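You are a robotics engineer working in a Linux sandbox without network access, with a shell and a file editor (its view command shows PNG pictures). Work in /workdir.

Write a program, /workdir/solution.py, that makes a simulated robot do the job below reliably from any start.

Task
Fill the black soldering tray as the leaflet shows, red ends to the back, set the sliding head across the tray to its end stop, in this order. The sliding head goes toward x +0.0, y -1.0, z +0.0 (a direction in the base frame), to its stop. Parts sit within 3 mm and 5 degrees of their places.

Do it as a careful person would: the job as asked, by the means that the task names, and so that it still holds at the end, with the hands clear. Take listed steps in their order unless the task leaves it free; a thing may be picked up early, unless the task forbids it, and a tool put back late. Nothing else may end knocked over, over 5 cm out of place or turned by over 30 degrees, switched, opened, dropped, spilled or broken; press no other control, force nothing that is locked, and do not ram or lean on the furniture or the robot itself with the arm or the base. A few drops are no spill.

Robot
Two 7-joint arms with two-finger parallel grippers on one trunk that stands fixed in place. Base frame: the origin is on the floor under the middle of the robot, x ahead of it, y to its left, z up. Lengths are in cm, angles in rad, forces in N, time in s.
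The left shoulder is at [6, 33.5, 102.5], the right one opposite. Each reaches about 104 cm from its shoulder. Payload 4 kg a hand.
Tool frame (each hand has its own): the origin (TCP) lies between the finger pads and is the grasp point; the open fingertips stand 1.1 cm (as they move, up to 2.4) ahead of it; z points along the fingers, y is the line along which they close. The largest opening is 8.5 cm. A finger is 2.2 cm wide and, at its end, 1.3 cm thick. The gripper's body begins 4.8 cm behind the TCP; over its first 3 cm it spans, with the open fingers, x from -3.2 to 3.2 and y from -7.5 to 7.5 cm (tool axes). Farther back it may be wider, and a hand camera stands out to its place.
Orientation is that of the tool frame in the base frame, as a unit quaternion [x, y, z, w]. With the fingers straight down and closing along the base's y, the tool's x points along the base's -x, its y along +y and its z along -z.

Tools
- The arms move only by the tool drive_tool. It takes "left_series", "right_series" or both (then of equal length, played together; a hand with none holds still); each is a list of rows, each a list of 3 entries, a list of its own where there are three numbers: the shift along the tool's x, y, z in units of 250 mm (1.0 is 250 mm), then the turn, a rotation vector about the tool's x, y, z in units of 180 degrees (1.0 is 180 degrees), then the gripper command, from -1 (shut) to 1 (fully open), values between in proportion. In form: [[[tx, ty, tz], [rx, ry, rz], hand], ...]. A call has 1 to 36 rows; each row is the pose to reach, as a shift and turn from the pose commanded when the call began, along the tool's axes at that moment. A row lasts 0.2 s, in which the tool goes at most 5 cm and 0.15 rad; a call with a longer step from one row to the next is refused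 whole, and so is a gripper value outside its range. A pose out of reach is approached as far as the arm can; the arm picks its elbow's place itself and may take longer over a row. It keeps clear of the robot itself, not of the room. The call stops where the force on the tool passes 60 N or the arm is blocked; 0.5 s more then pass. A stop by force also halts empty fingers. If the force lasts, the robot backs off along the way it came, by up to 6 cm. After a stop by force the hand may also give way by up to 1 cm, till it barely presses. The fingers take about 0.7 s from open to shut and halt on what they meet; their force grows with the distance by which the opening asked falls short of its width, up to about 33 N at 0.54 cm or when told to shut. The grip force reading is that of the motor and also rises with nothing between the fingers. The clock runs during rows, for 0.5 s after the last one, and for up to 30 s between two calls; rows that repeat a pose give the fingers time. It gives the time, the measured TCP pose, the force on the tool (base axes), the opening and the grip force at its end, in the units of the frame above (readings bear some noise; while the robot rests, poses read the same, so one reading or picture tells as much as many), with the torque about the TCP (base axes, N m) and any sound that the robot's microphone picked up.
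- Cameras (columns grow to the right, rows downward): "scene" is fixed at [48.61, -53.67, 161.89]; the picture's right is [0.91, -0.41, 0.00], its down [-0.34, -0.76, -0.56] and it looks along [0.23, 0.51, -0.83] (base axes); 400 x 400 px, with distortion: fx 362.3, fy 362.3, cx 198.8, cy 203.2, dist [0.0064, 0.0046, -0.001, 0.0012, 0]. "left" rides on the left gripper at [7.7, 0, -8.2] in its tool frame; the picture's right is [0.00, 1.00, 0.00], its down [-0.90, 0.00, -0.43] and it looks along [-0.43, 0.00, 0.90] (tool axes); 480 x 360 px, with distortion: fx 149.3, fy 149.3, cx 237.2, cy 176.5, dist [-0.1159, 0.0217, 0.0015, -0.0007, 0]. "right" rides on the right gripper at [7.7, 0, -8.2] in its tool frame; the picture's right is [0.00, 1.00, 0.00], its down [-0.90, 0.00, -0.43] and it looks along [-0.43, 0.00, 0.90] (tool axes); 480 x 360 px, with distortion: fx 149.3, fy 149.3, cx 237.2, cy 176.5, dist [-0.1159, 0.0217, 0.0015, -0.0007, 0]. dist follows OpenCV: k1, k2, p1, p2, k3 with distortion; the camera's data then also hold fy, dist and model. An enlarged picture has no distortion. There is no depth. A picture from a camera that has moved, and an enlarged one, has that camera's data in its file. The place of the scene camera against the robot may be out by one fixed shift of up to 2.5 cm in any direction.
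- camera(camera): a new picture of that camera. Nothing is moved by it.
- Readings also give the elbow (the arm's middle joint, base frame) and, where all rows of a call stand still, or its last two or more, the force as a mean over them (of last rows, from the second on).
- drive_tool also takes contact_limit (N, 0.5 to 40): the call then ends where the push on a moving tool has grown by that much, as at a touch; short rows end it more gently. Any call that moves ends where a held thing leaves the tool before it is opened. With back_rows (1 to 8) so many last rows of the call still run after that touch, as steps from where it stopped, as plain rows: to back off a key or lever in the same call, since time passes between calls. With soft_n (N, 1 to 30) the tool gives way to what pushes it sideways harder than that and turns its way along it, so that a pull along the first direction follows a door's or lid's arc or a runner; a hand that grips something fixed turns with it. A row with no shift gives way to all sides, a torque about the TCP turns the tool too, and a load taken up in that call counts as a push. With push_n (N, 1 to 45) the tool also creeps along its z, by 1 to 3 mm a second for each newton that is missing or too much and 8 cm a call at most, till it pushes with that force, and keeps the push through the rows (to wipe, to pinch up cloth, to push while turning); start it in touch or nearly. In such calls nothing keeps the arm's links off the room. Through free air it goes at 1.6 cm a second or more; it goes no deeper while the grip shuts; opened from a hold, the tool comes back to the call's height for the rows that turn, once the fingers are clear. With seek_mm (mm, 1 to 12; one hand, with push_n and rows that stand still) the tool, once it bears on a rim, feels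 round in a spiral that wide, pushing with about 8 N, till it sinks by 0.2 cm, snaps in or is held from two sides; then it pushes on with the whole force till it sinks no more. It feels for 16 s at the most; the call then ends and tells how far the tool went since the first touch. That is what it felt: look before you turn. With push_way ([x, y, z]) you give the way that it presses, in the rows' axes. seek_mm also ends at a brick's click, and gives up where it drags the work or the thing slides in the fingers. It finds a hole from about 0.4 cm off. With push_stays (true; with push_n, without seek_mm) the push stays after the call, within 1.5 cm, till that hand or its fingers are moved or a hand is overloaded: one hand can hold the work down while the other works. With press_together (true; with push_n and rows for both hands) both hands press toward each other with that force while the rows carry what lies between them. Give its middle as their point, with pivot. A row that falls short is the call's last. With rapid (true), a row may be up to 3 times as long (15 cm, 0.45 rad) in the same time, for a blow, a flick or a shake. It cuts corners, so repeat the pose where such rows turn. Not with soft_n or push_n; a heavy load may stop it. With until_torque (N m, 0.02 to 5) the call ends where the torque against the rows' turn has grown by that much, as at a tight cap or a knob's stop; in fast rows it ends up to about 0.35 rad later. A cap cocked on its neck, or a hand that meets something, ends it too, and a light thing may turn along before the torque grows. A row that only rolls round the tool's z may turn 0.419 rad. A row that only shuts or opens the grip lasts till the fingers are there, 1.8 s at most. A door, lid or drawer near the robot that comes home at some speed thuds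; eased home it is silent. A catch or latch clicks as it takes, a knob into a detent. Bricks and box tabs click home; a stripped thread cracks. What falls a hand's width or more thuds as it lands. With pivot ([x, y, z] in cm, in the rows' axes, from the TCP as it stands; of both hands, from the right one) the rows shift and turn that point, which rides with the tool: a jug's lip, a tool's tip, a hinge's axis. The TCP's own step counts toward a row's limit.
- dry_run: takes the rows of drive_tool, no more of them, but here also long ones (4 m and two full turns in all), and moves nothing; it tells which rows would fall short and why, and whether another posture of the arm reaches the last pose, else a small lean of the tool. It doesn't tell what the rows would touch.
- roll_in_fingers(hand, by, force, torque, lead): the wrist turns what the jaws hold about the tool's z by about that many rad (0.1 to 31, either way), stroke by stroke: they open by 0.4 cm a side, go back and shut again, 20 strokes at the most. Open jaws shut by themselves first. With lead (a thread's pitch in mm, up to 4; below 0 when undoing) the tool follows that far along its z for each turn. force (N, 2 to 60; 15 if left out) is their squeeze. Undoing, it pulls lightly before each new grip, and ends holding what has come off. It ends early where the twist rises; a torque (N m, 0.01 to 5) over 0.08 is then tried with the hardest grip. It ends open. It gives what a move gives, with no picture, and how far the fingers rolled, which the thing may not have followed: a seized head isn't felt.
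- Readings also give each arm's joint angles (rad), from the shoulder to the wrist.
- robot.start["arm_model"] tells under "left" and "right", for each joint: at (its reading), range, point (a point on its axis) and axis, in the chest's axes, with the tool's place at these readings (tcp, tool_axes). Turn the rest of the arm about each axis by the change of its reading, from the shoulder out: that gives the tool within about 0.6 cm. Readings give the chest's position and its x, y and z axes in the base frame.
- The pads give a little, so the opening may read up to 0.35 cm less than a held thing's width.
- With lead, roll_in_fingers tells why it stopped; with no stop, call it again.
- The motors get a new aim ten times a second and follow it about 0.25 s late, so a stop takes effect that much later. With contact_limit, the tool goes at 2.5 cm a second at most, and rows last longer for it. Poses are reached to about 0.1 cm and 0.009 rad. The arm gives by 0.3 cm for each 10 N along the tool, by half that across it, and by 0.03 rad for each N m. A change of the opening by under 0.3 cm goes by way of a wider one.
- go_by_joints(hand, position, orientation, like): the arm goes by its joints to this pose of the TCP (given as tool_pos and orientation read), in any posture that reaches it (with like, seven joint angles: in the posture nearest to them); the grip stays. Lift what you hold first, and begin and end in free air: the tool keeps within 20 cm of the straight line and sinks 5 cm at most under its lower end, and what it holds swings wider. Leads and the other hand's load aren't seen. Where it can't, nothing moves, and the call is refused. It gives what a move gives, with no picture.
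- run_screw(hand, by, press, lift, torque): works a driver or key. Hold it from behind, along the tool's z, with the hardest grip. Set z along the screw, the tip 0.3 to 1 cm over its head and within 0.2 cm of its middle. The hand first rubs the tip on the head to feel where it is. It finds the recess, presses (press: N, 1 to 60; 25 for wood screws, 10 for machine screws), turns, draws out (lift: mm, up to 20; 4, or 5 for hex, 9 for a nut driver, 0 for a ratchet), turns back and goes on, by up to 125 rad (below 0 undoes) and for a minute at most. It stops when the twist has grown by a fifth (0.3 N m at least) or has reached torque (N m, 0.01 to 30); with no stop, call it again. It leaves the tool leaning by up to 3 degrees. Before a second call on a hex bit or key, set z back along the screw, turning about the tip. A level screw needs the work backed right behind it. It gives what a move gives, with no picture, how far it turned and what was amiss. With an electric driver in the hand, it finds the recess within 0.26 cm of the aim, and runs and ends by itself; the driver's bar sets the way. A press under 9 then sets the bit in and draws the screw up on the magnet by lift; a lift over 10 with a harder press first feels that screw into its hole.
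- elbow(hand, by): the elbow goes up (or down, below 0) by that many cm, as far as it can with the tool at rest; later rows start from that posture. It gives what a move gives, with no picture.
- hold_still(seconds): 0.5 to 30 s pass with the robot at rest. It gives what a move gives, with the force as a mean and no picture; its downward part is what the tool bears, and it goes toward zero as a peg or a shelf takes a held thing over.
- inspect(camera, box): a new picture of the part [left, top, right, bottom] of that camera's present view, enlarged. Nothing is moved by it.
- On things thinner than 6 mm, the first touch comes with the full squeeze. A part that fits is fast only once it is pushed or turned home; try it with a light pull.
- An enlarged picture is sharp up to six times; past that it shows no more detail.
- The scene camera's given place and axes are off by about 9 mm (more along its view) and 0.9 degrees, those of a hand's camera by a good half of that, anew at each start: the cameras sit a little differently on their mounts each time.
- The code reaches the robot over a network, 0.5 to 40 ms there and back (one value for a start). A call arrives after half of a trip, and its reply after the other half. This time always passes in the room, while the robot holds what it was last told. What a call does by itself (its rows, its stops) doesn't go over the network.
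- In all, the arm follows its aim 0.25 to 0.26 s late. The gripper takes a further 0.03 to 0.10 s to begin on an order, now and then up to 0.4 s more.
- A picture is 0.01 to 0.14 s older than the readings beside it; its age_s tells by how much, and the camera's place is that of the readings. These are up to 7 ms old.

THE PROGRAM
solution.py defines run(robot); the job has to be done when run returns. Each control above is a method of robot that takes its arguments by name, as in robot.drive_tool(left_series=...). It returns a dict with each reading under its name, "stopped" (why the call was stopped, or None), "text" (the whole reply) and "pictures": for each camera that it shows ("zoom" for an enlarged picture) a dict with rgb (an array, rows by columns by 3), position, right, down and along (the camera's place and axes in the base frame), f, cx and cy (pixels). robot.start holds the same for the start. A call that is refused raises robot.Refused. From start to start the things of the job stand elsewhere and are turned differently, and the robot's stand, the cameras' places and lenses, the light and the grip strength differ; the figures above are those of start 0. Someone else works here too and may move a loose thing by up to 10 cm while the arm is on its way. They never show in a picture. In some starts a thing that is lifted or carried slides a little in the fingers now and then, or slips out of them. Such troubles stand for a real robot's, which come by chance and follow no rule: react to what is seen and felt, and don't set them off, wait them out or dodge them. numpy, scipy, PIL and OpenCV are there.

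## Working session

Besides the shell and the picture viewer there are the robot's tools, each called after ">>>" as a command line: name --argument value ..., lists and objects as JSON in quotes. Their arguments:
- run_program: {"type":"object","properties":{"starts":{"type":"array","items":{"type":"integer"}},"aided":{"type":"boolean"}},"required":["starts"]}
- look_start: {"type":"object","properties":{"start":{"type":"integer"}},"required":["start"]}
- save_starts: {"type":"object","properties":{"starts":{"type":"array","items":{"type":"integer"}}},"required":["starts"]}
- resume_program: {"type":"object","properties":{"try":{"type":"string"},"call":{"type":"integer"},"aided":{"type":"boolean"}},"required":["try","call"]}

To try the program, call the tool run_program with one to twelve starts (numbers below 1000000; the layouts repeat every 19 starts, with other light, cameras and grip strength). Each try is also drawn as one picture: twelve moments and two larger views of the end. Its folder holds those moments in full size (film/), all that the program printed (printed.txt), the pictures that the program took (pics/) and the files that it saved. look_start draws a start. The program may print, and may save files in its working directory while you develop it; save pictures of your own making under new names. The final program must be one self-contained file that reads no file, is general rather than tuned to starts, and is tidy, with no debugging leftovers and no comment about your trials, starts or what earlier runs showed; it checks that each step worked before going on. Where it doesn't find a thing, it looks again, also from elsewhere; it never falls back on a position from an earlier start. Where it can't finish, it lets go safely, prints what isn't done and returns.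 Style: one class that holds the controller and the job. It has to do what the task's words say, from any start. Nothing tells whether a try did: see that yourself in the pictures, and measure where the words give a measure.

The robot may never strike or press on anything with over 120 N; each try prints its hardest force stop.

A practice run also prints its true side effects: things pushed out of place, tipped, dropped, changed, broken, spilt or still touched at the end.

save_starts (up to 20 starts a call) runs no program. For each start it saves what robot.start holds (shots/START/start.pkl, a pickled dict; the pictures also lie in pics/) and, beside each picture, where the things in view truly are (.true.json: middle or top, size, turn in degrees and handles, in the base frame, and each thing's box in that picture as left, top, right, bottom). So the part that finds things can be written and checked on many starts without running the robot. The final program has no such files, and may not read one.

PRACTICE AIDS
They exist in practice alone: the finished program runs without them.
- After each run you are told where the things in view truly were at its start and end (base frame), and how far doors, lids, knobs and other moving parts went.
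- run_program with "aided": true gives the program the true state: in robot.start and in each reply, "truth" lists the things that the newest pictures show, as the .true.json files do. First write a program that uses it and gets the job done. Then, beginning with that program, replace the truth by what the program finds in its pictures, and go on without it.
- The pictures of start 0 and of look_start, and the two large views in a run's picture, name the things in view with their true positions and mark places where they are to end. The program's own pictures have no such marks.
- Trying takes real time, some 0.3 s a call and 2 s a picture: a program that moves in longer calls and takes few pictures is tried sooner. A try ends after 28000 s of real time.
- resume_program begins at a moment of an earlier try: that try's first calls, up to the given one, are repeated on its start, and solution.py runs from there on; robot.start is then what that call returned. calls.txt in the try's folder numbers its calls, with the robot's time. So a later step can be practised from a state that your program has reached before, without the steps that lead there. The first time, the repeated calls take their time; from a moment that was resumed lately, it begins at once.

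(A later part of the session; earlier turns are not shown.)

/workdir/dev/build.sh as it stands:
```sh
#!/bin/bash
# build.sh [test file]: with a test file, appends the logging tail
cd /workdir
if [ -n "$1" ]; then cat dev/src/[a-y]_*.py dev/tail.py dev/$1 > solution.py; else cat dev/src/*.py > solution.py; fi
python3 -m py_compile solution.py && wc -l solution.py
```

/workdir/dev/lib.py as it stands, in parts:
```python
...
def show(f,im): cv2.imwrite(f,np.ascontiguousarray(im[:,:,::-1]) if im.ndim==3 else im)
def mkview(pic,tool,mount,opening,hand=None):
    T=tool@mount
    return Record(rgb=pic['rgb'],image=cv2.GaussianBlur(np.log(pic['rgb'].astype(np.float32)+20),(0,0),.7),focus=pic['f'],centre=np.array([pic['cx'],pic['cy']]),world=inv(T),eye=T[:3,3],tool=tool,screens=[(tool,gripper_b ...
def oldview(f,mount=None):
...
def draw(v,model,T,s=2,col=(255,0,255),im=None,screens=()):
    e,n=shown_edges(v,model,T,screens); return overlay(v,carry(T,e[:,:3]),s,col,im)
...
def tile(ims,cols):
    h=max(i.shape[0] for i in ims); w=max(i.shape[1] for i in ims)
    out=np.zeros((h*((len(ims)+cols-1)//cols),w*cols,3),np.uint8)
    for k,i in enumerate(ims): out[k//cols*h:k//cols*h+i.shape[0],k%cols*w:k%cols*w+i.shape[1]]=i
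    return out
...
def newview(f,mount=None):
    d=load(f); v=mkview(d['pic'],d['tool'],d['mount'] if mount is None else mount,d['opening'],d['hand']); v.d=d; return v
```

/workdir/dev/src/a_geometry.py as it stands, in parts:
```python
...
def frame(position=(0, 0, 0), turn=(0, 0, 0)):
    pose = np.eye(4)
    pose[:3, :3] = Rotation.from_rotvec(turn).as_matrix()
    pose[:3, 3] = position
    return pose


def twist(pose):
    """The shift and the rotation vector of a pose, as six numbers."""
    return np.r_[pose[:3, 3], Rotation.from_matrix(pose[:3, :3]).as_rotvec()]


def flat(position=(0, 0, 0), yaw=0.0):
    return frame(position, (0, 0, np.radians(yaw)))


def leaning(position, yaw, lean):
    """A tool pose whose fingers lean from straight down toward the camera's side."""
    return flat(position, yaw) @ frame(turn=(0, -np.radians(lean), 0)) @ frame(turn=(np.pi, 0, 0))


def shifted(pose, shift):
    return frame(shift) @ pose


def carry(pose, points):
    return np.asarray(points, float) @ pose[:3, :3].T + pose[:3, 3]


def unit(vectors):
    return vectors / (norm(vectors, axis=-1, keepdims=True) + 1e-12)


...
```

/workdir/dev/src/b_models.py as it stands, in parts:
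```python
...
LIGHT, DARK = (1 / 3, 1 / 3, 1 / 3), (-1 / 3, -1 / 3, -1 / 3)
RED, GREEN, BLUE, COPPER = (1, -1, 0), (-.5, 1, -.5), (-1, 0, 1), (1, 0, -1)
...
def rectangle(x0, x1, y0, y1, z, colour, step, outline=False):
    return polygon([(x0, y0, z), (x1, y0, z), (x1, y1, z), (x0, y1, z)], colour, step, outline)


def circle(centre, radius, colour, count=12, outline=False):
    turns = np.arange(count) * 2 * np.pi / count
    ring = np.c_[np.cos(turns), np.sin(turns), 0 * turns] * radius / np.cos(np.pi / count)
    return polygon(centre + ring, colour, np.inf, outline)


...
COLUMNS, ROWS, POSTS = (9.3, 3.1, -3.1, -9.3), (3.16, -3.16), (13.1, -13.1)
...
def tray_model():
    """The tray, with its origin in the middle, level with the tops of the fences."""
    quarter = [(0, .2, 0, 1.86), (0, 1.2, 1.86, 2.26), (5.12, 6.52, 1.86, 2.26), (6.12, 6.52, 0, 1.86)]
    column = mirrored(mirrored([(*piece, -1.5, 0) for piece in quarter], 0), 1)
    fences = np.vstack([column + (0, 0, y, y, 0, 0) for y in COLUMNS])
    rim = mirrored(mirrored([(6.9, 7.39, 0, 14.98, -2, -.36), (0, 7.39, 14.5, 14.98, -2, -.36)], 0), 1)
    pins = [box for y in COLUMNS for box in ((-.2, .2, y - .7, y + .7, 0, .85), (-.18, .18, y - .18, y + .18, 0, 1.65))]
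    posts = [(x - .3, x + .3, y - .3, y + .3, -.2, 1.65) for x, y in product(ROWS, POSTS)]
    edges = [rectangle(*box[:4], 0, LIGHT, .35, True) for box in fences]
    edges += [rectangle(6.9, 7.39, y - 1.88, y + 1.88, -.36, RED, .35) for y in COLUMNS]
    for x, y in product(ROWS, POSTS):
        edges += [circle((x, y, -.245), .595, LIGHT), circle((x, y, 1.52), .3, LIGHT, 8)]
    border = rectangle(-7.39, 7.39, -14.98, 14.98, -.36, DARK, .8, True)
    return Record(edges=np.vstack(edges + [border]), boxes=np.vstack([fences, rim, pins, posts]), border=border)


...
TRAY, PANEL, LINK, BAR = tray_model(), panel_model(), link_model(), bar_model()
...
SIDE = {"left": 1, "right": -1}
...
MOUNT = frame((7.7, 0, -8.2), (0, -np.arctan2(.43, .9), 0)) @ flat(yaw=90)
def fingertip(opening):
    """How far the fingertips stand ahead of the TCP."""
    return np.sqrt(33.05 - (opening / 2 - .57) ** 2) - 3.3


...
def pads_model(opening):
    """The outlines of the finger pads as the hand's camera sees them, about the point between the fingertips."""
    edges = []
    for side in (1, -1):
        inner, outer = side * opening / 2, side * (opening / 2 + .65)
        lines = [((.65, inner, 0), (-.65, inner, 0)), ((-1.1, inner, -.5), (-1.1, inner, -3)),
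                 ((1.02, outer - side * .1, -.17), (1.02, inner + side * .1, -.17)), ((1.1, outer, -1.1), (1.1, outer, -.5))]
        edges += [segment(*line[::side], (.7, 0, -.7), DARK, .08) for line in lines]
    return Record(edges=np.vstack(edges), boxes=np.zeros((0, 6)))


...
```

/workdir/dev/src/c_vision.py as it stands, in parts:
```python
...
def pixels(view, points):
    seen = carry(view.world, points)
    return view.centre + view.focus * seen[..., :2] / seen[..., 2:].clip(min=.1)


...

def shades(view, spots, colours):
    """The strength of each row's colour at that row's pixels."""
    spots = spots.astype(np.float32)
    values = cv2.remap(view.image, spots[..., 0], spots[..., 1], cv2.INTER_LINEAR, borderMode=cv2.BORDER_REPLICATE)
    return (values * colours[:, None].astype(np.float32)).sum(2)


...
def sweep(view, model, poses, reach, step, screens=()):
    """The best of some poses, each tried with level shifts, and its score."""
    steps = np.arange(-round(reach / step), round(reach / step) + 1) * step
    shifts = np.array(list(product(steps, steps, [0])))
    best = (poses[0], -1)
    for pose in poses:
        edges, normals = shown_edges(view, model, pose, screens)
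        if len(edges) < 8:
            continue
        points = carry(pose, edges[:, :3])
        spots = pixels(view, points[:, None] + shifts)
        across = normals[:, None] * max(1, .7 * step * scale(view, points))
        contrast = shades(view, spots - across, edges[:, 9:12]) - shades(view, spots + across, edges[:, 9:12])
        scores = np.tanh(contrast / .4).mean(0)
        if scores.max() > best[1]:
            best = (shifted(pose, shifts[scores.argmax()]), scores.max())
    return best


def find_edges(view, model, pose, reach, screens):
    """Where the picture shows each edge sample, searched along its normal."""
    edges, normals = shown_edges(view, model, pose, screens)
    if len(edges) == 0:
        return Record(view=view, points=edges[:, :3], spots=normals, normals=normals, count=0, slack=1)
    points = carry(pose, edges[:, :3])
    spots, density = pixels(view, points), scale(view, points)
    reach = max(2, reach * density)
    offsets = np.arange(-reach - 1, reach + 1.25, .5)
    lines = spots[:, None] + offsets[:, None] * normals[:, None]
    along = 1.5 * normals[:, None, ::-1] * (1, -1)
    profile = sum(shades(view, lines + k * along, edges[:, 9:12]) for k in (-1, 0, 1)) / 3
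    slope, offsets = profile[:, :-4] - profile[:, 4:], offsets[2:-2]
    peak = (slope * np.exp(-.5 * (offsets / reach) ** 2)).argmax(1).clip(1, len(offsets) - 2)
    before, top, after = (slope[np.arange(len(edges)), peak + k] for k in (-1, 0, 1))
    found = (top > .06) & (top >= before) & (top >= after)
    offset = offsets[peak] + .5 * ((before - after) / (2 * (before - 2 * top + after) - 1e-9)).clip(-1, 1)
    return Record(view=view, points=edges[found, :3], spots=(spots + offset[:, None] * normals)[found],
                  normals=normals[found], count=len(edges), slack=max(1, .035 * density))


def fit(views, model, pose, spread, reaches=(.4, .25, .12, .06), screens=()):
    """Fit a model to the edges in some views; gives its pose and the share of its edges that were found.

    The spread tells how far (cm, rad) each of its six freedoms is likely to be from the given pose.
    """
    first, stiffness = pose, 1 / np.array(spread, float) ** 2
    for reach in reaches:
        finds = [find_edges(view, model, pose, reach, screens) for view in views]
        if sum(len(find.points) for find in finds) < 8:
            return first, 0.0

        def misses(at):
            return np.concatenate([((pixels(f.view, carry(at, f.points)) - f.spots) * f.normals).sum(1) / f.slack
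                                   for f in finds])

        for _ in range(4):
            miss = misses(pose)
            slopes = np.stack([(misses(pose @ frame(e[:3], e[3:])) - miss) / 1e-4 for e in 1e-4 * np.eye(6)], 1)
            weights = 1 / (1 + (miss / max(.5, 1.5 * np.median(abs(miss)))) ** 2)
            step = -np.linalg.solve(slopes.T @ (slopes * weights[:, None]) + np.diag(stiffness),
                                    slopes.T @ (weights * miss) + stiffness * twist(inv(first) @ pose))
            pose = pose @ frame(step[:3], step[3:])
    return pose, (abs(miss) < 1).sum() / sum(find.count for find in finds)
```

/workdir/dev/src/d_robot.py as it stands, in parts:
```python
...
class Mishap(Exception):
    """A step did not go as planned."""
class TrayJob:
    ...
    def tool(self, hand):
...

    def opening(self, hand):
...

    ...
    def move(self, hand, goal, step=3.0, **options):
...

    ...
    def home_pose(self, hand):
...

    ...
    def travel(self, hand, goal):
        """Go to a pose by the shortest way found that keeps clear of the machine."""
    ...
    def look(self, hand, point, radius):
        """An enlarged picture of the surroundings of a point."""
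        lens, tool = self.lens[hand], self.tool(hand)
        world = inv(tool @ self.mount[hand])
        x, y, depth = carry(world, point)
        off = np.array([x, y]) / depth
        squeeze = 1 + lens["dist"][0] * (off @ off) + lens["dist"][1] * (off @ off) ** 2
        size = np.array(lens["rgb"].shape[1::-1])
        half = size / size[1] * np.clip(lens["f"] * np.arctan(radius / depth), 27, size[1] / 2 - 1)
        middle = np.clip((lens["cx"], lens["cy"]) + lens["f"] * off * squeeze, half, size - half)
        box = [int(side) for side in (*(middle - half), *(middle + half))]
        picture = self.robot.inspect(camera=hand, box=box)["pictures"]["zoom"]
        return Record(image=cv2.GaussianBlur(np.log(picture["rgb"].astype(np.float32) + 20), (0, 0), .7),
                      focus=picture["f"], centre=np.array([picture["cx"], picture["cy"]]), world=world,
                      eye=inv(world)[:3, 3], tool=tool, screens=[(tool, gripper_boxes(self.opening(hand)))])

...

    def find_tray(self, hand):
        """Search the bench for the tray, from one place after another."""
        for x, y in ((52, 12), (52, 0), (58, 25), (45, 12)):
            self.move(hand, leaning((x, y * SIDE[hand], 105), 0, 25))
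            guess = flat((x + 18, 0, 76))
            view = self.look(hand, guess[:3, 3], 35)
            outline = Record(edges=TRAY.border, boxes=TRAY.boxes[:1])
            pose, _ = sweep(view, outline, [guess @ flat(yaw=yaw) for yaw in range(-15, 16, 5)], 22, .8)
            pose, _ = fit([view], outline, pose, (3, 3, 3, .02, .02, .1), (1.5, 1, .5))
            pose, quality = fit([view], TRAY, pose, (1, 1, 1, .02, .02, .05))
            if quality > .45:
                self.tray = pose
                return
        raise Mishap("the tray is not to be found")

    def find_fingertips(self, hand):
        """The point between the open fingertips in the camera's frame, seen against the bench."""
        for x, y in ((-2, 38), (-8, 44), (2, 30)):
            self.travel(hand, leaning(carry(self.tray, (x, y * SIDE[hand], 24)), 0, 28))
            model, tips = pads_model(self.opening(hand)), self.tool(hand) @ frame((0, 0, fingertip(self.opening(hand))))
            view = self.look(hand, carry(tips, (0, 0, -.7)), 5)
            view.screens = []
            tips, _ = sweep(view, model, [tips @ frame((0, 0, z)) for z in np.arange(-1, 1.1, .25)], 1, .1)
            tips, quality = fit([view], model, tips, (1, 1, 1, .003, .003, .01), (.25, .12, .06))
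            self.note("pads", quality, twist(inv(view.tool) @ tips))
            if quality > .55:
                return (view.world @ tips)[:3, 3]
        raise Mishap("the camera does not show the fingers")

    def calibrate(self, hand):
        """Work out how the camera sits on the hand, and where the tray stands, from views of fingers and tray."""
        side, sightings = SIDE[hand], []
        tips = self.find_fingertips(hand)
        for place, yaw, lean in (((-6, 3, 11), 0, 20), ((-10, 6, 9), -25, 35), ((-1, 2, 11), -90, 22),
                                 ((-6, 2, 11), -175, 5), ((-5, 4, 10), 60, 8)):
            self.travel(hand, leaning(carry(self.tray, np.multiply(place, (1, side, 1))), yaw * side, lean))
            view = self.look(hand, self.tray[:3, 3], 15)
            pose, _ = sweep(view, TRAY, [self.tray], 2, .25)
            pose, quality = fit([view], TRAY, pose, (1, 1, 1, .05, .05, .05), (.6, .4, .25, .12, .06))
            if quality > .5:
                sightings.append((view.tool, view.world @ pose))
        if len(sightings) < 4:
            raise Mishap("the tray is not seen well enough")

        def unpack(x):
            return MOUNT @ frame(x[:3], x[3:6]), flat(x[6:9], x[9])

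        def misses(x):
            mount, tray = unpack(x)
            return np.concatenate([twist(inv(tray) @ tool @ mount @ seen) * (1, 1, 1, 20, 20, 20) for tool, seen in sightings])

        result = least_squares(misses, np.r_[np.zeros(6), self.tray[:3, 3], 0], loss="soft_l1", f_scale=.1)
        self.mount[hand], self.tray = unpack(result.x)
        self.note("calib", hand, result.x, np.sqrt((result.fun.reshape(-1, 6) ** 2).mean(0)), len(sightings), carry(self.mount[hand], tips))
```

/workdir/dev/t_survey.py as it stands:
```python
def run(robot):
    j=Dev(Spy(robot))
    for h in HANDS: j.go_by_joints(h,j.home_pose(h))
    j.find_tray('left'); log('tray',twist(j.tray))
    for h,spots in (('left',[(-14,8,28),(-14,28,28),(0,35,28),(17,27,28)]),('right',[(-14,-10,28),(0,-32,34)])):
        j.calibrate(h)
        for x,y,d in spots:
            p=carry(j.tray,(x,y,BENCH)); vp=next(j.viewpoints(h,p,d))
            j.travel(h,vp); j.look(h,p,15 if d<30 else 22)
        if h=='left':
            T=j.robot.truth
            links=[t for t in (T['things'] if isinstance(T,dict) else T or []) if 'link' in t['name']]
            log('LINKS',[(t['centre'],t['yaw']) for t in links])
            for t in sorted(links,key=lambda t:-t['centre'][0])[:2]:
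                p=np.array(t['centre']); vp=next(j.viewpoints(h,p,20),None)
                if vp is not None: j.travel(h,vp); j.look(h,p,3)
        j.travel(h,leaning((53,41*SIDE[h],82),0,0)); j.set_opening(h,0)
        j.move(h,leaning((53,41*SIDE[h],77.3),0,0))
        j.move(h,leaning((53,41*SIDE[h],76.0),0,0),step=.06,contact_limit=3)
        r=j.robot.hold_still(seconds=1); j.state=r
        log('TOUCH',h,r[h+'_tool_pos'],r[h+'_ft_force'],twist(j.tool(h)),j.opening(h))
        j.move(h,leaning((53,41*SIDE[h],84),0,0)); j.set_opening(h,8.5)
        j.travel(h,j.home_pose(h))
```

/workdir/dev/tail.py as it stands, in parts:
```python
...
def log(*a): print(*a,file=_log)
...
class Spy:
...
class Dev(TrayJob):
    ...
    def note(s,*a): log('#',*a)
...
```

```bash
cd /workdir; grep look runs/008_start11/log.txt | tail -7;  cat > /tmp/t.py <<'E'
exec(open('/workdir/dev/lib.py').read())
ims=[]
for f in sorted(glob.glob('runs/008_start*/v*.pkl')):
    v=newview(f)
    if v.d['who']=='calibrate':
        pose,_=sweep(v,TRAY,[v.d['tray']],2,.25)
        pose,q=fit([v],TRAY,pose,(1,1,1,.05,.05,.05),(.6,.4,.25,.12,.06))
        print(f[5:],v.hand,round(q,2),twist(pose))
        if q<.5 and len(ims)<3: ims.append(draw(v,TRAY,pose))
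v=newview('runs/008_start16/v002.pkl'); v.screens=[]
model=pads_model(v.opening); tips=v.tool@frame((0,0,fingertip(v.opening)))
tips,sc=sweep(v,model,[tips @ frame((0, 0, z)) for z in np.arange(-1, 1.1, .25)],1,.1); print(twist(inv(v.tool)@tips),sc)
tips,q=fit([v],model,tips,(1,1,1,.003,.003,.01),(.25,.12,.06)); print(twist(inv(v.tool)@tips),q)
ims.append(draw(v,model,tips))
show('/tmp/a.png',tile(ims,2))
E
python3 /tmp/t.py
```

```text
  [27] look 12 run left [77.4 31.8 74.7] r=3
  [37] look 13 find_fingertips right [ 68.8 -40.2  99.8] r=5
  [39] look 14 calibrate right [70.6 -2.1 76.2] r=15
  [41] look 15 calibrate right [70.6 -2.1 76.2] r=15
  [43] look 16 calibrate right [70.6 -2.1 76.2] r=15
  [45] look 17 calibrate right [70.6 -2.1 76.2] r=15
  [48] look 18 calibrate right [70.6 -2.1 76.2] r=15
008_start11/v003.pkl left 0.75 [70.185 -2.182 75.633  0.01   0.005 -0.002]
008_start11/v004.pkl left 0.82 [70.262 -2.068 75.656  0.009  0.005  0.001]
008_start11/v005.pkl left 0.69 [70.419 -1.745 75.756  0.004 -0.011 -0.001]
008_start11/v006.pkl left 0.85 [71.042 -1.865 75.775 -0.006 -0.003 -0.003]
008_start11/v007.pkl left 0.79 [70.464 -2.563 75.667  0.     0.01  -0.004]
008_start11/v014.pkl right 0.46 [70.657 -0.733 76.307  0.004 -0.062  0.005]
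008_start11/v015.pkl right 0.54 [70.284 -1.242 76.653  0.007 -0.018  0.01 ]
008_start11/v016.pkl right 0.48 [69.851 -2.394 76.441 -0.004 -0.083  0.006]
008_start11/v017.pkl right 0.4 [71.191 -2.479 76.426  0.001  0.034  0.008]
008_start11/v018.pkl right 0.51 [71.315 -0.858 76.467  0.007 -0.034  0.001]
008_start15/v003.pkl left 0.78 [70.346 -1.66  75.877 -0.002 -0.007  0.001]
008_start15/v004.pkl left 0.85 [70.745 -1.593 75.914 -0.007 -0.003  0.001]
008_start15/v005.pkl left 0.76 [70.966 -1.795 75.905 -0.007  0.007 -0.003]
008_start15/v006.pkl left 0.81 [70.777 -2.372 75.986  0.005  0.01   0.001]
008_start15/v007.pkl left 0.7 [70.135 -2.016 76.081  0.004 -0.007  0.001]
008_start15/v014.pkl right 0.49 [70.448 -1.72  76.606 -0.004 -0.01   0.   ]
008_start15/v015.pkl right 0.79 [70.156 -1.807 76.844 -0.004  0.004 -0.001]
008_start15/v016.pkl right 0.43 [70.294 -2.565 76.246  0.001 -0.081  0.001]
008_start15/v017.pkl right 0.83 [70.526 -2.267 76.776  0.005  0.007  0.001]
008_start15/v018.pkl right 0.55 [70.733 -1.594 76.121 -0.004 -0.061  0.003]
008_start17/v003.pkl left 0.71 [70.07  -2.244 77.352 -0.003  0.006 -0.008]
008_start17/v004.pkl left 0.86 [69.871 -1.901 77.353 -0.002  0.012 -0.011]
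008_start17/v005.pkl left 0.73 [70.376 -1.608 77.347  0.002  0.009 -0.01 ]
008_start17/v006.pkl left 0.79 [70.583 -1.95  77.387  0.008  0.001 -0.009]
008_start17/v007.pkl left 0.67 [70.468 -2.411 77.322 -0.004 -0.001 -0.009]
008_start17/v015.pkl right 0.71 [70.617 -2.104 76.83  -0.006 -0.    -0.005]
008_start17/v016.pkl right 0.87 [70.62  -2.056 76.694 -0.002  0.006 -0.002]
008_start17/v017.pkl right 0.67 [70.682 -2.089 76.787 -0.002 -0.002  0.   ]
008_start17/v018.pkl right 0.82 [70.32  -1.823 76.752  0.     0.001 -0.003]
008_start17/v019.pkl right 0.63 [70.41  -2.193 76.684 -0.004  0.007 -0.003]
008_start2/v003.pkl left 0.75 [70.624 -1.903 76.556  0.001 -0.013  0.008]
008_start2/v004.pkl left 0.89 [70.647 -1.938 76.465 -0.007 -0.004  0.007]
008_start2/v005.pkl left 0.76 [70.596 -2.265 76.388 -0.019  0.     0.007]
008_start2/v006.pkl left 0.86 [70.414 -2.148 76.338 -0.003  0.015  0.008]
008_start2/v007.pkl left 0.72 [70.305 -1.885 76.347  0.013 -0.005  0.007]
008_start2/v013.pkl right 0.52 [70.291 -2.196 75.769 -0.01   0.009 -0.002]
008_start2/v014.pkl right 0.69 [70.537 -2.187 75.824 -0.007  0.012 -0.   ]
008_start2/v015.pkl right 0.46 [70.692 -2.217 75.77   0.001  0.004 -0.001]
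008_start2/v016.pkl right 0.65 [70.953 -1.871 75.939  0.002  0.009 -0.002]
008_start2/v017.pkl right 0.52 [70.059 -1.739 75.73  -0.001  0.007  0.004]
008_start6/v003.pkl left 0.69 [70.23  -1.924 76.432  0.004  0.01  -0.006]
008_start6/v004.pkl left 0.83 [70.372 -1.881 76.287  0.006  0.011 -0.005]
008_start6/v005.pkl left 0.74 [70.56  -1.869 76.513  0.005 -0.001 -0.006]
008_start6/v006.pkl left 0.85 [70.666 -2.048 76.525  0.003 -0.005 -0.007]
008_start6/v007.pkl left 0.7 [70.196 -2.265 76.404 -0.003  0.005 -0.008]
008_start6/v015.pkl right 0.8 [70.536 -2.055 76.297 -0.008  0.006 -0.001]
008_start6/v016.pkl right 0.89 [70.601 -1.936 76.323 -0.009  0.001 -0.002]
008_start6/v017.pkl right 0.77 [70.585 -1.98  76.145  0.    -0.01  -0.   ]
008_start6/v018.pkl right 0.88 [70.473 -1.878 76.423  0.007  0.     0.003]
008_start6/v019.pkl right 0.74 [70.56  -1.969 76.239 -0.002  0.007  0.002]
[-0.     0.2    0.117  0.    -0.     0.   ] 0.5832193
[ 0.026  0.244  0.015  0.001 -0.    -0.007] 0.48333333333333334
```

View /tmp/a.png

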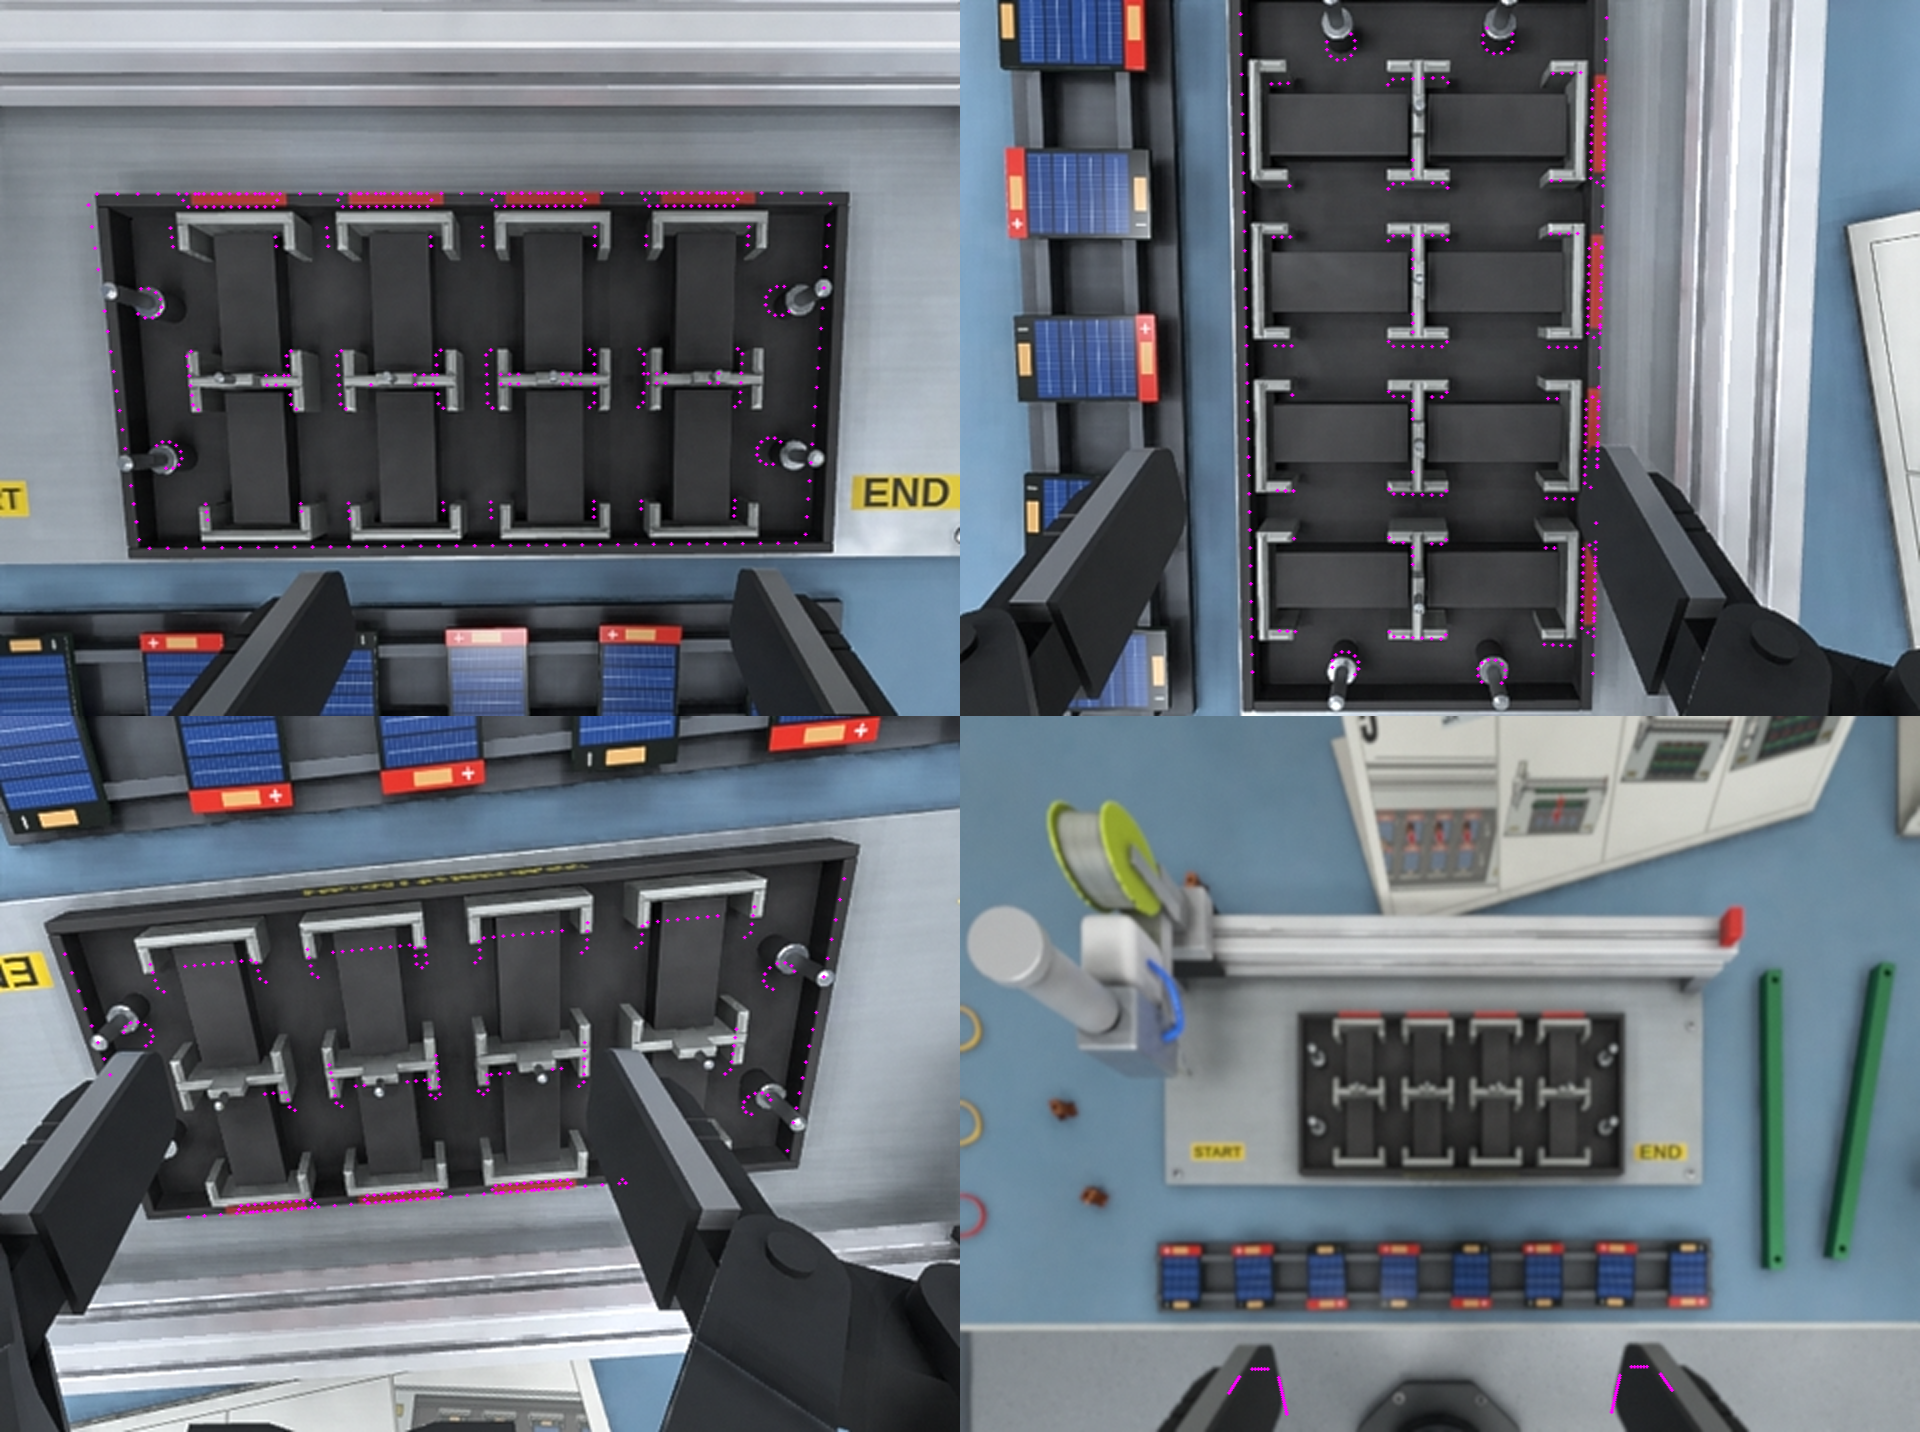

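```bash
cd /workdir; grep look runs/008_start16/log.txt;  cat > /tmp/t.py <<'E'
exec(open('/workdir/dev/lib.py').read())
ims=[]
for f in sorted(glob.glob('runs/008_start*/v*.pkl')):
    v=newview(f)
    if v.d['who']=='find_fingertips':
        v.screens=[]
        model=pads_model(v.opening); tips=v.tool@frame((0,0,fingertip(v.opening)))
        tips,sc=sweep(v,model,[tips @ frame((0, 0, z)) for z in np.arange(-1, 1.1, .25)],1,.1)
        tips,q=fit([v],model,tips,(1,1,1,.003,.003,.01),(.25,.12,.06))
        fd=find_edges(v,model,tips,.15,()); m=((pixels(v,carry(tips,fd.points))-fd.spots)*fd.normals).sum(1)
        P=fd.points; grp=[(P[:,2]==0),(P[:,0]==-1.1),(P[:,0]==1.02),(P[:,0]==1.1)]
        u,w=pixels(v,carry(tips,(0,v.opening/2,0))).round().astype(int)
        print(f[5:],v.hand,round(q,2),np.round([m[g].mean() for g in grp],2),v.focus,v.rgb[w,u-6:u+7,1])
        if '16' in f or len(ims)<1: ims.append(draw(v,model,tips))
show('/tmp/a.png',tile(ims[:4],2))
E
python3 /tmp/t.py
```

```text
  [4] look 1 find_tray left [70.  0. 76.] r=35
  [6] look 2 find_tray left [70.  0. 76.] r=35
  [8] look 3 find_tray left [76.  0. 76.] r=35
  [10] look 4 find_fingertips left [ 69.7  35.7 100.9] r=5
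  [12] look 5 find_fingertips left [ 63.2  41.7 101.1] r=5
  [14] look 6 find_fingertips left [ 73.8  27.3 101.1] r=5
008_start11/v002.pkl left 0.74 [-0.04  0.01 -0.5   0.29] 385.5 [212 211 209 208 217 203  88  33  42  41  40  40  41]
008_start11/v013.pkl right 0.77 [-0.08  0.02  1.85 -0.24] 385.5 [149 149 150 152 152 166  93  45  51  51  51  50  51]
008_start15/v002.pkl left 0.8 [-0.04  0.11  0.38  0.3 ] 385.5 [238 210 195 217 204 175 115  49  49  50  49  48  48]
008_start15/v013.pkl right 0.8 [-0.05  0.07  2.15  0.43] 385.5 [136 135 136 137 141 128  65  46  49  49  50  48  47]
008_start16/v004.pkl left 0.48 [ 0.05  0.02  0.7  -1.16] 385.5 [187 187 185 184 185 186 186 187 188 190 190 191 190]
008_start16/v005.pkl left 0.48 [ 0.19  0.06 -1.28 -1.81] 385.5 [133 132 129 127 124 121 118 116 117 115 112 102  71]
008_start16/v006.pkl left 0.48 [ 0.75 -0.06 -0.67 -1.4 ] 385.5 [139 137 135 132 127 119 109 101  88  58  27  21  24]
008_start17/v002.pkl left 0.77 [-0.01 -0.14  2.09  0.45] 385.5 [137 136 134 137 136 116  66  38  38  39  40  39  41]
008_start17/v014.pkl right 0.8 [-0.   -0.02  2.53  0.15] 385.5 [132 131 129 130 134 134  88  45  45  45  44  45  42]
008_start2/v002.pkl left 0.84 [-0.04  0.05  0.07 -0.46] 385.5 [219 218 216 215 215 245 119  30  45  42  42  42  43]
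008_start2/v012.pkl right 0.75 [-0.   -0.    3.25  1.63] 385.5 [141 139 140 139 137 121  87  54  45  46  45  45  46]
008_start6/v002.pkl left 0.84 [ 0.04 -0.05  1.17  0.6 ] 385.5 [242 243 243 240 242 255 180  71  48  50  47  48  48]
008_start6/v014.pkl right 0.74 [-0.   -0.03  2.42 -0.82] 385.5 [139 138 139 139 142 145  56  42  45  44  43  44  44]
```

View /tmp/a.png

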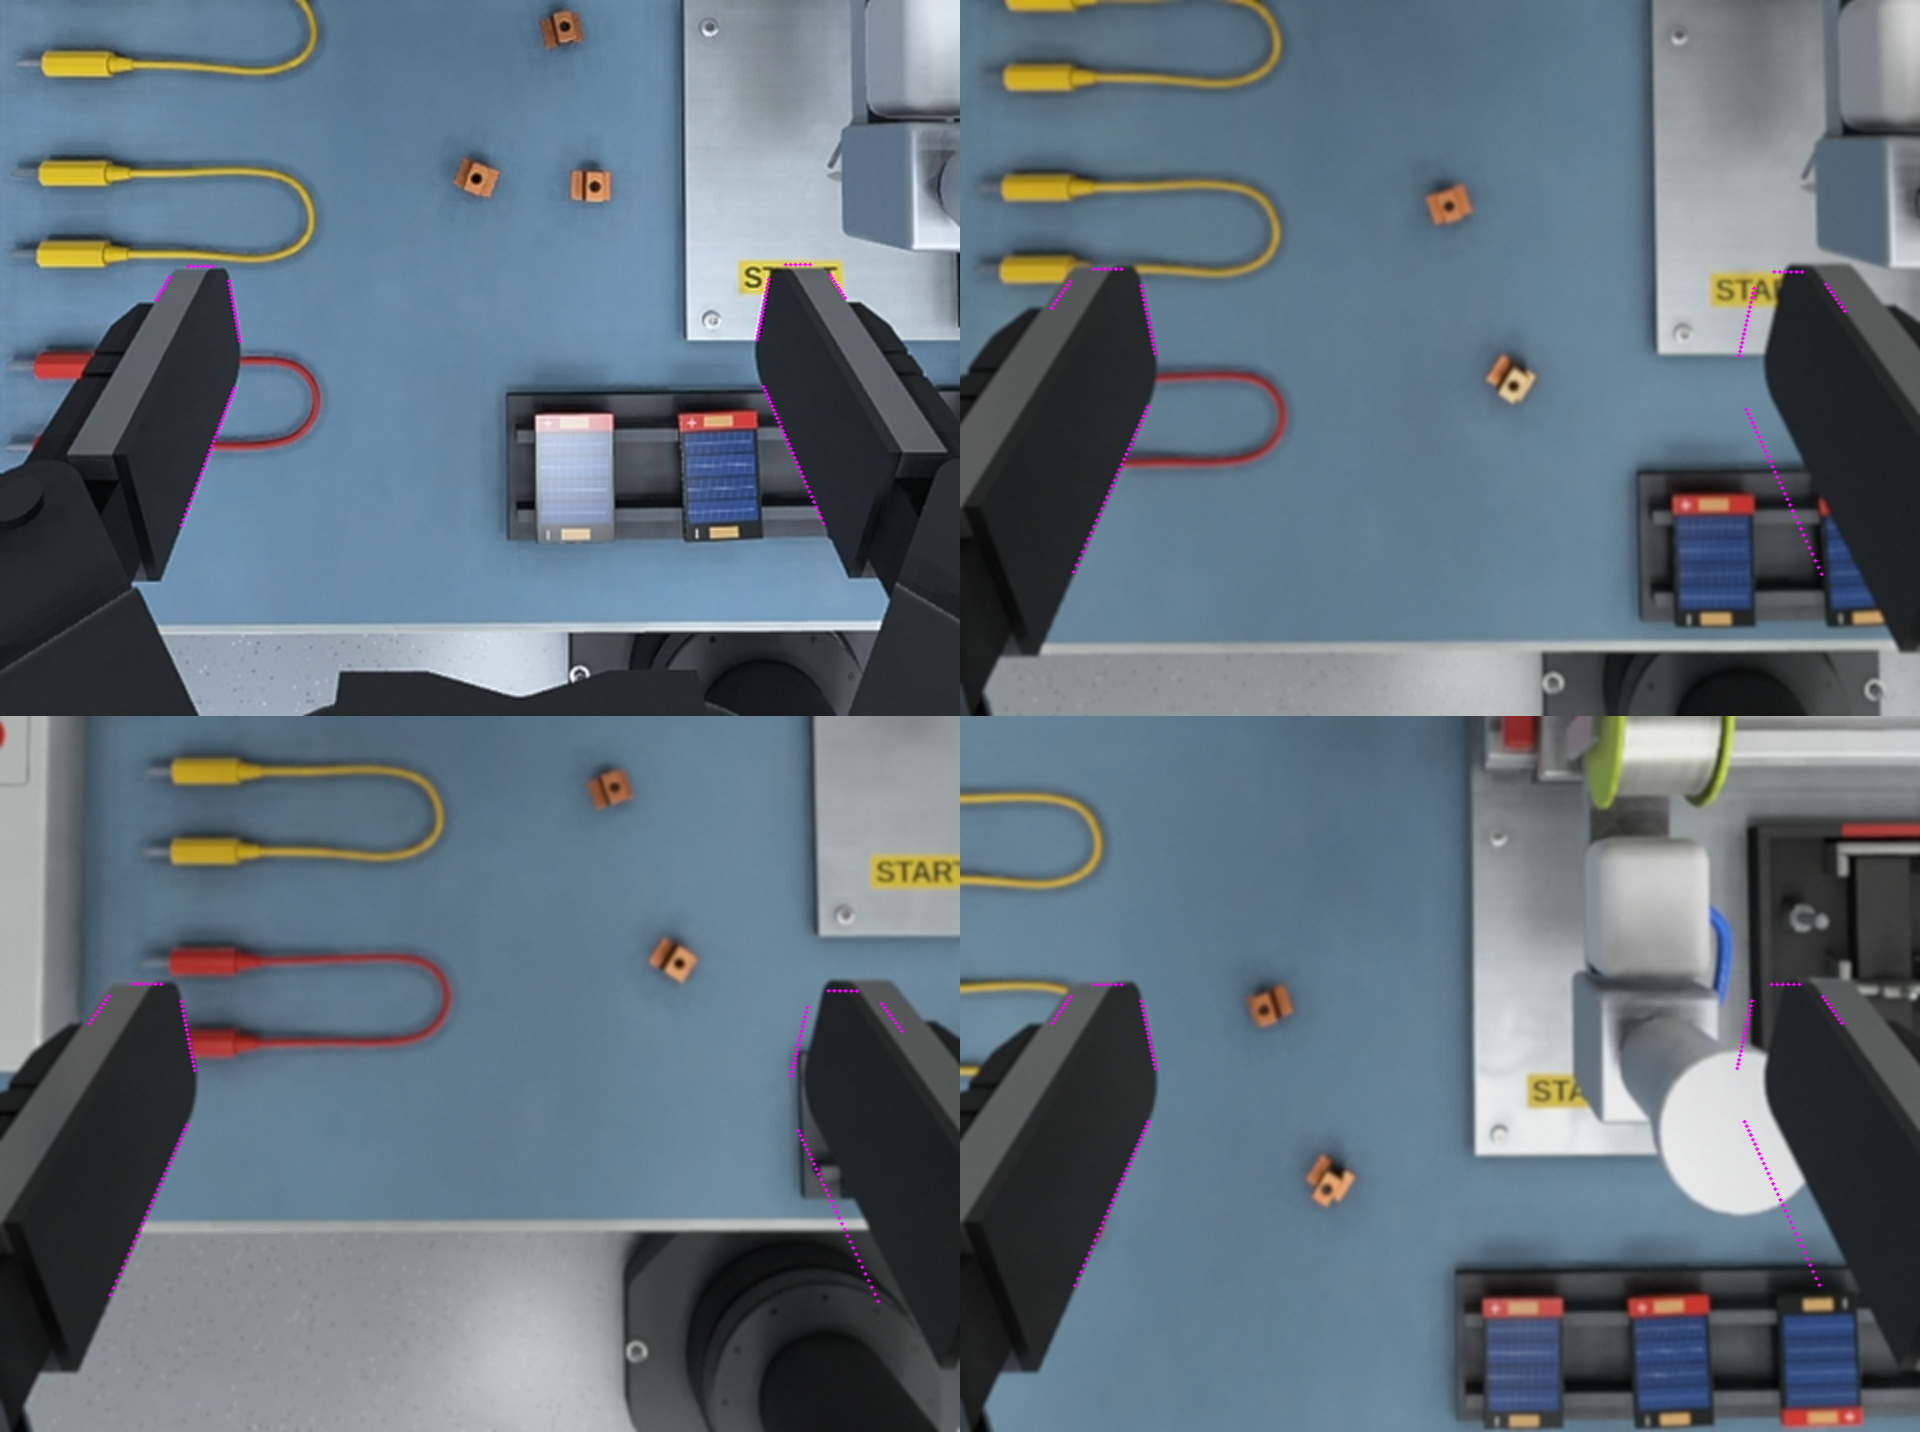

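```bash
cd /workdir/dev/src; python3 - <<'E'
s=open('b_models.py').read()
s=s.replace('''        lines = [((.65, inner, 0), (-.65, inner, 0)), ((-1.1, inner, -.5), (-1.1, inner, -3)),
                 ((1.02, outer - side * .1, -.17), (1.02, inner + side * .1, -.17)), ((1.1, outer, -1.1), (1.1, outer, -.5))]''','''        lines = [((.55, inner, 0), (-.55, inner, 0)), ((-1.1, inner, -.6), (-1.1, inner, -3)),
                 ((1, outer - side * .1, -.23), (1, inner + side * .1, -.23)), ((1.1, outer, -1.1), (1.1, outer, -.6))]''')
s=s.replace('''    edges += [rectangle(6.9, 7.39, y - 1.88, y + 1.88, -.36, RED, .35) for y in COLUMNS]
    for x, y in product(ROWS, POSTS):
        edges += [circle((x, y, -.245), .595, LIGHT), circle((x, y, 1.52), .3, LIGHT, 8)]
    border = rectangle(-7.39, 7.39, -14.98, 14.98, -.36, DARK, .8, True)
    return Record(edges=np.vstack(edges + [border]), boxes=np.vstack([fences, rim, pins, posts]), border=border)
''','''    edges += [circle((x, y, -.245), .595, LIGHT) for x, y in product(ROWS, POSTS)]
    border = [rectangle(-7.39, 7.39, -14.98, 14.98, -.36, DARK, .8, True)]
    border += [rectangle(6.9, 7.39, y - 1.88, y + 1.88, -.36, RED, .6) for y in COLUMNS]
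    return Record(edges=np.vstack(edges + border), boxes=np.vstack([fences, rim, pins, posts]),
                  border=Record(edges=np.vstack(border), boxes=np.zeros((0, 6))))
''')
open('b_models.py','w').write(s)
s=open('c_vision.py').read()
s=s.replace('''def shades(view, spots, colours):
    """The strength of each row's colour at that row's pixels."""
    spots = spots.astype(np.float32)
    values = cv2.remap(view.image, spots[..., 0], spots[..., 1], cv2.INTER_LINEAR, borderMode=cv2.BORDER_REPLICATE)
    return (values * colours[:, None].astype(np.float32)).sum(2)
''','''def shades(view, spots):
    """The log colours at some rows of pixels."""
    spots = spots.astype(np.float32)
    return cv2.remap(view.image, spots[..., 0], spots[..., 1], cv2.INTER_LINEAR, borderMode=cv2.BORDER_REPLICATE)
''')
s=s.replace('''        contrast = shades(view, spots - across, edges[:, 9:12]) - shades(view, spots + across, edges[:, 9:12])
        scores = np.tanh(contrast / .4).mean(0)
''','''        contrast = (shades(view, spots - across) - shades(view, spots + across)) @ edges[:, 9:12, None]
        scores = np.tanh(contrast[..., 0] / .4).mean(0)
''')
i=s.index('    offsets = np.arange(-reach - 1'); j=s.index('def fit(')
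s=s[:i]+'''    offsets = np.arange(-reach - 2, reach + 2.25, .5)
    lines = spots[:, None] + offsets[:, None] * normals[:, None]
    along = 1.5 * normals[:, None, ::-1] * (1, -1)
    profile = sum(shades(view, lines + k * along) for k in (-1, 0, 1)) / 3
    rows, offsets = np.arange(len(edges)), offsets[2:-2]
    contrast = ((profile[:, :-4] - profile[:, 4:]) @ edges[:, 9:12, None])[..., 0]
    chosen = (contrast * np.exp(-.5 * (offsets / reach) ** 2) * (abs(offsets) <= reach)).argmax(1)

    # Blur shifts an edge of the log picture toward its dark side, so it is placed by the plain values.
    slope = np.exp(profile[:, :-4]) - np.exp(profile[:, 4:])
    slope = (slope @ unit(slope[rows, chosen])[..., None])[..., 0]
    peak = (slope * (abs(offsets - offsets[chosen, None]) <= 1.5)).argmax(1).clip(1, len(offsets) - 2)
    before, top, after = (slope[rows, peak + k] for k in (-1, 0, 1))
    found = (contrast[rows, chosen] > .06) & (top >= before) & (top >= after)
    offset = offsets[peak] + .5 * ((before - after) / (2 * (before - 2 * top + after) - 1e-9)).clip(-1, 1)
    return Record(view=view, points=edges[found, :3], spots=(spots + offset[:, None] * normals)[found],
                  normals=normals[found], count=len(edges), slack=max(1, .035 * density))


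'''+s[j:]
open('c_vision.py','w').write(s)
s=open('d_robot.py').read()
s=s.replace("image=cv2.GaussianBlur(np.log(picture[\"rgb\"].astype(np.float32) + 20), (0, 0), .7)","image=np.log(cv2.GaussianBlur(picture[\"rgb\"].astype(np.float32), (0, 0), .7) + 20)")
i=s.index('    def find_tray')
s=s[:i]+'''    def find_fingertips(self, hand):
        """The point between the open fingertips, in the camera's frame."""
        for x, y in ((62, 38), (56, 44), (66, 30), (58, 22)):
            self.move(hand, leaning((x, y * SIDE[hand], 104), 0, 28))
            model, tips = pads_model(self.opening(hand)), self.tool(hand) @ frame((0, 0, fingertip(self.opening(hand))))
            view = self.look(hand, carry(tips, (0, 0, -.7)), 5.5)
            view.screens = []
            tips, _ = sweep(view, model, [tips @ frame((0, 0, z)) for z in np.arange(-2, 2.1, .2)], 1.5, .1)
            tips, quality = fit([view], model, tips, (1, 1, 1, .003, .003, .01), (.25, .12, .06))
            self.note("pads", quality, twist(inv(view.tool) @ tips))
            if quality > .65:
                return (view.world @ tips)[:3, 3]
        raise Mishap("the camera does not show the fingers")

    def find_tray(self, hand):
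        """Search the bench for the tray, from one place after another."""
        for x, y in ((52, 8), (52, -5), (58, 25), (45, 12)):
            self.move(hand, leaning((x, y * SIDE[hand], 104), 0, 25))
            guess = flat((x + 18, 0, 76))
            view = self.look(hand, guess[:3, 3], 35)
            pose, _ = sweep(view, TRAY.border, [guess @ flat(yaw=yaw) for yaw in range(-15, 16, 5)], 22, .6)
            pose, quality = fit([view], TRAY.border, pose, (3, 3, 3, .005, .005, .1), (1.5, 1, .5, .3))
            self.note("tray", quality, twist(pose))
            if quality > .55:
                return pose
        raise Mishap("the tray is not to be found")

    def calibrate(self, hand):
        """Work out how the camera sits on the hand, and where the tray stands, from views of fingers and tray."""
        side, sightings = SIDE[hand], []
        tips, tips_on_tool = self.find_fingertips(hand), np.array([0, 0, fingertip(self.opening(hand))])
        self.mount[hand] = shifted(MOUNT, tips_on_tool - carry(MOUNT, tips))
        if self.tray is None:
            self.tray = self.find_tray(hand)
        for place, yaw, lean in (((-6, 3, 11), 0, 20), ((-1, 2, 11), -90, 22), ((-6, 2, 11), -170, 5),
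                                 ((-10, 6, 9), -30, 32), ((-5, 4, 10), 45, 12)):
            self.travel(hand, leaning(carry(self.tray, np.multiply(place, (1, side, 1))), yaw * side, lean))
            view = self.look(hand, self.tray[:3, 3], 15)
            pose, _ = sweep(view, TRAY, [shifted(self.tray, (0, 0, z)) for z in (0, -.4, .4, -.8, .8)], 1.6, .2)
            pose, quality = fit([view], TRAY, pose, (1, 1, 1, .01, .01, .03), (.3, .2, .12, .06))
            self.note("sighting", quality, twist(pose))
            if quality > .5:
                sightings.append((view.tool, view.world @ pose))
            if len(sightings) == 4:
                break
        if len(sightings) < 3:
            raise Mishap("the tray is not seen well enough")

        def unpack(x):
            return self.mount[hand] @ frame(x[:3], x[3:6]), flat(x[6:9], x[9])

        def misses(x):
            mount, tray = unpack(x)
            seen = [twist(inv(tray) @ tool @ mount @ pose) * (1, 1, 1, 15, 15, 30) for tool, pose in sightings]
            return np.concatenate([*seen, 3 * (carry(mount, tips) - tips_on_tool)])

        result = least_squares(misses, np.r_[np.zeros(6), self.tray[:3, 3], 0], loss="soft_l1", f_scale=.1)
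        self.mount[hand], self.tray = unpack(result.x)
        self.note("calib", hand, result.x, np.sqrt((result.fun[:-3].reshape(-1, 6) ** 2).mean(0)), len(sightings), result.fun[-3:] / 3)

'''
open('d_robot.py','w').write(s)
s=open('../lib.py').read()
s=s.replace("cv2.GaussianBlur(np.log(pic['rgb'].astype(np.float32)+20),(0,0),.7)","np.log(cv2.GaussianBlur(pic['rgb'].astype(np.float32),(0,0),.7)+20)")
open('../lib.py','w').write(s)
s=open('../t_survey.py').read()
s=s.replace("    j.find_tray('left'); log('tray',twist(j.tray))\n","")
i=s.index("        j.travel(h,leaning((53,41"); j=s.index("        j.travel(h,j.home_pose(h))\n")
s=s[:i]+s[j:]
s=s.replace("""            T=j.robot.truth
            links=[t for t in (T['things'] if isinstance(T,dict) else T or []) if 'link' in t['name']]
""","""            links=list({tuple(t['centre']):t for t in seen if 'link' in t['name']}.values())
""").replace("j.look(h,p,15 if d<30 else 22)","j.look(h,p,15 if d<30 else 22); seen+=j.robot.truth").replace("    j=Dev(Spy(robot))\n","    j=Dev(Spy(robot)); seen=[]\n")
open('../t_survey.py','w').write(s)
E
cd /workdir; python3 /tmp/t.py | cut -c1-90; dev/build.sh t_survey.py
```

```text
008_start11/v002.pkl left 0.96 [-0.02 -0.08   nan  0.18] 385.5 [211 210 209 208 213 210 10
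008_start11/v013.pkl right 0.92 [-0.09  0.05   nan  0.11] 385.5 [149 149 150 152 152 166  
008_start15/v002.pkl left 0.97 [-0.01  0.06   nan  0.16] 385.5 [238 210 195 217 204 175 11
008_start15/v013.pkl right 0.96 [-0.05  0.07   nan -0.57] 385.5 [137 137 135 136 137 143 1
008_start16/v004.pkl left 0.52 [-0.36 -0.08   nan -1.55] 385.5 [188 188 188 187 187 186 18
008_start16/v005.pkl left 0.51 [0.21 0.37  nan 0.09] 385.5 [135 135 135 136 136 136 135 13
008_start16/v006.pkl left 0.45 [1.45 0.66  nan 0.22] 385.5 [131 131 129 124 120 119 111  8
008_start17/v002.pkl left 0.95 [ 0.02 -0.32   nan  0.15] 385.5 [136 137 136 134 137 136 11
008_start17/v014.pkl right 0.9 [-0.05 -0.01   nan -0.47] 385.5 [132 131 129 130 134 134  8
008_start2/v002.pkl left 0.97 [ 0.05 -0.09   nan -0.67] 385.5 [219 218 216 215 215 245 119
008_start2/v012.pkl right 0.91 [-0.13  0.12   nan  0.74] 385.5 [141 139 140 139 137 121  8
008_start6/v002.pkl left 0.95 [-0.07 -0.04   nan  0.24] 385.5 [242 243 243 240 242 255 180
008_start6/v014.pkl right 0.88 [-0.08  0.02   nan -1.95] 385.5 [139 138 139 139 142 145  5
605 solution.py/tmp/t.py:13: RuntimeWarning: Mean of empty slice.
  print(f[5:],v.hand,round(q,2),np.round([m[g].mean() for g in grp],2),v.focus,v.rgb[w,u-6:u+7,1])
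numpy/_core/_methods.py:144: RuntimeWarning: invalid value encountered in scalar divide
  ret = ret.dtype.type(ret / rcount)
```

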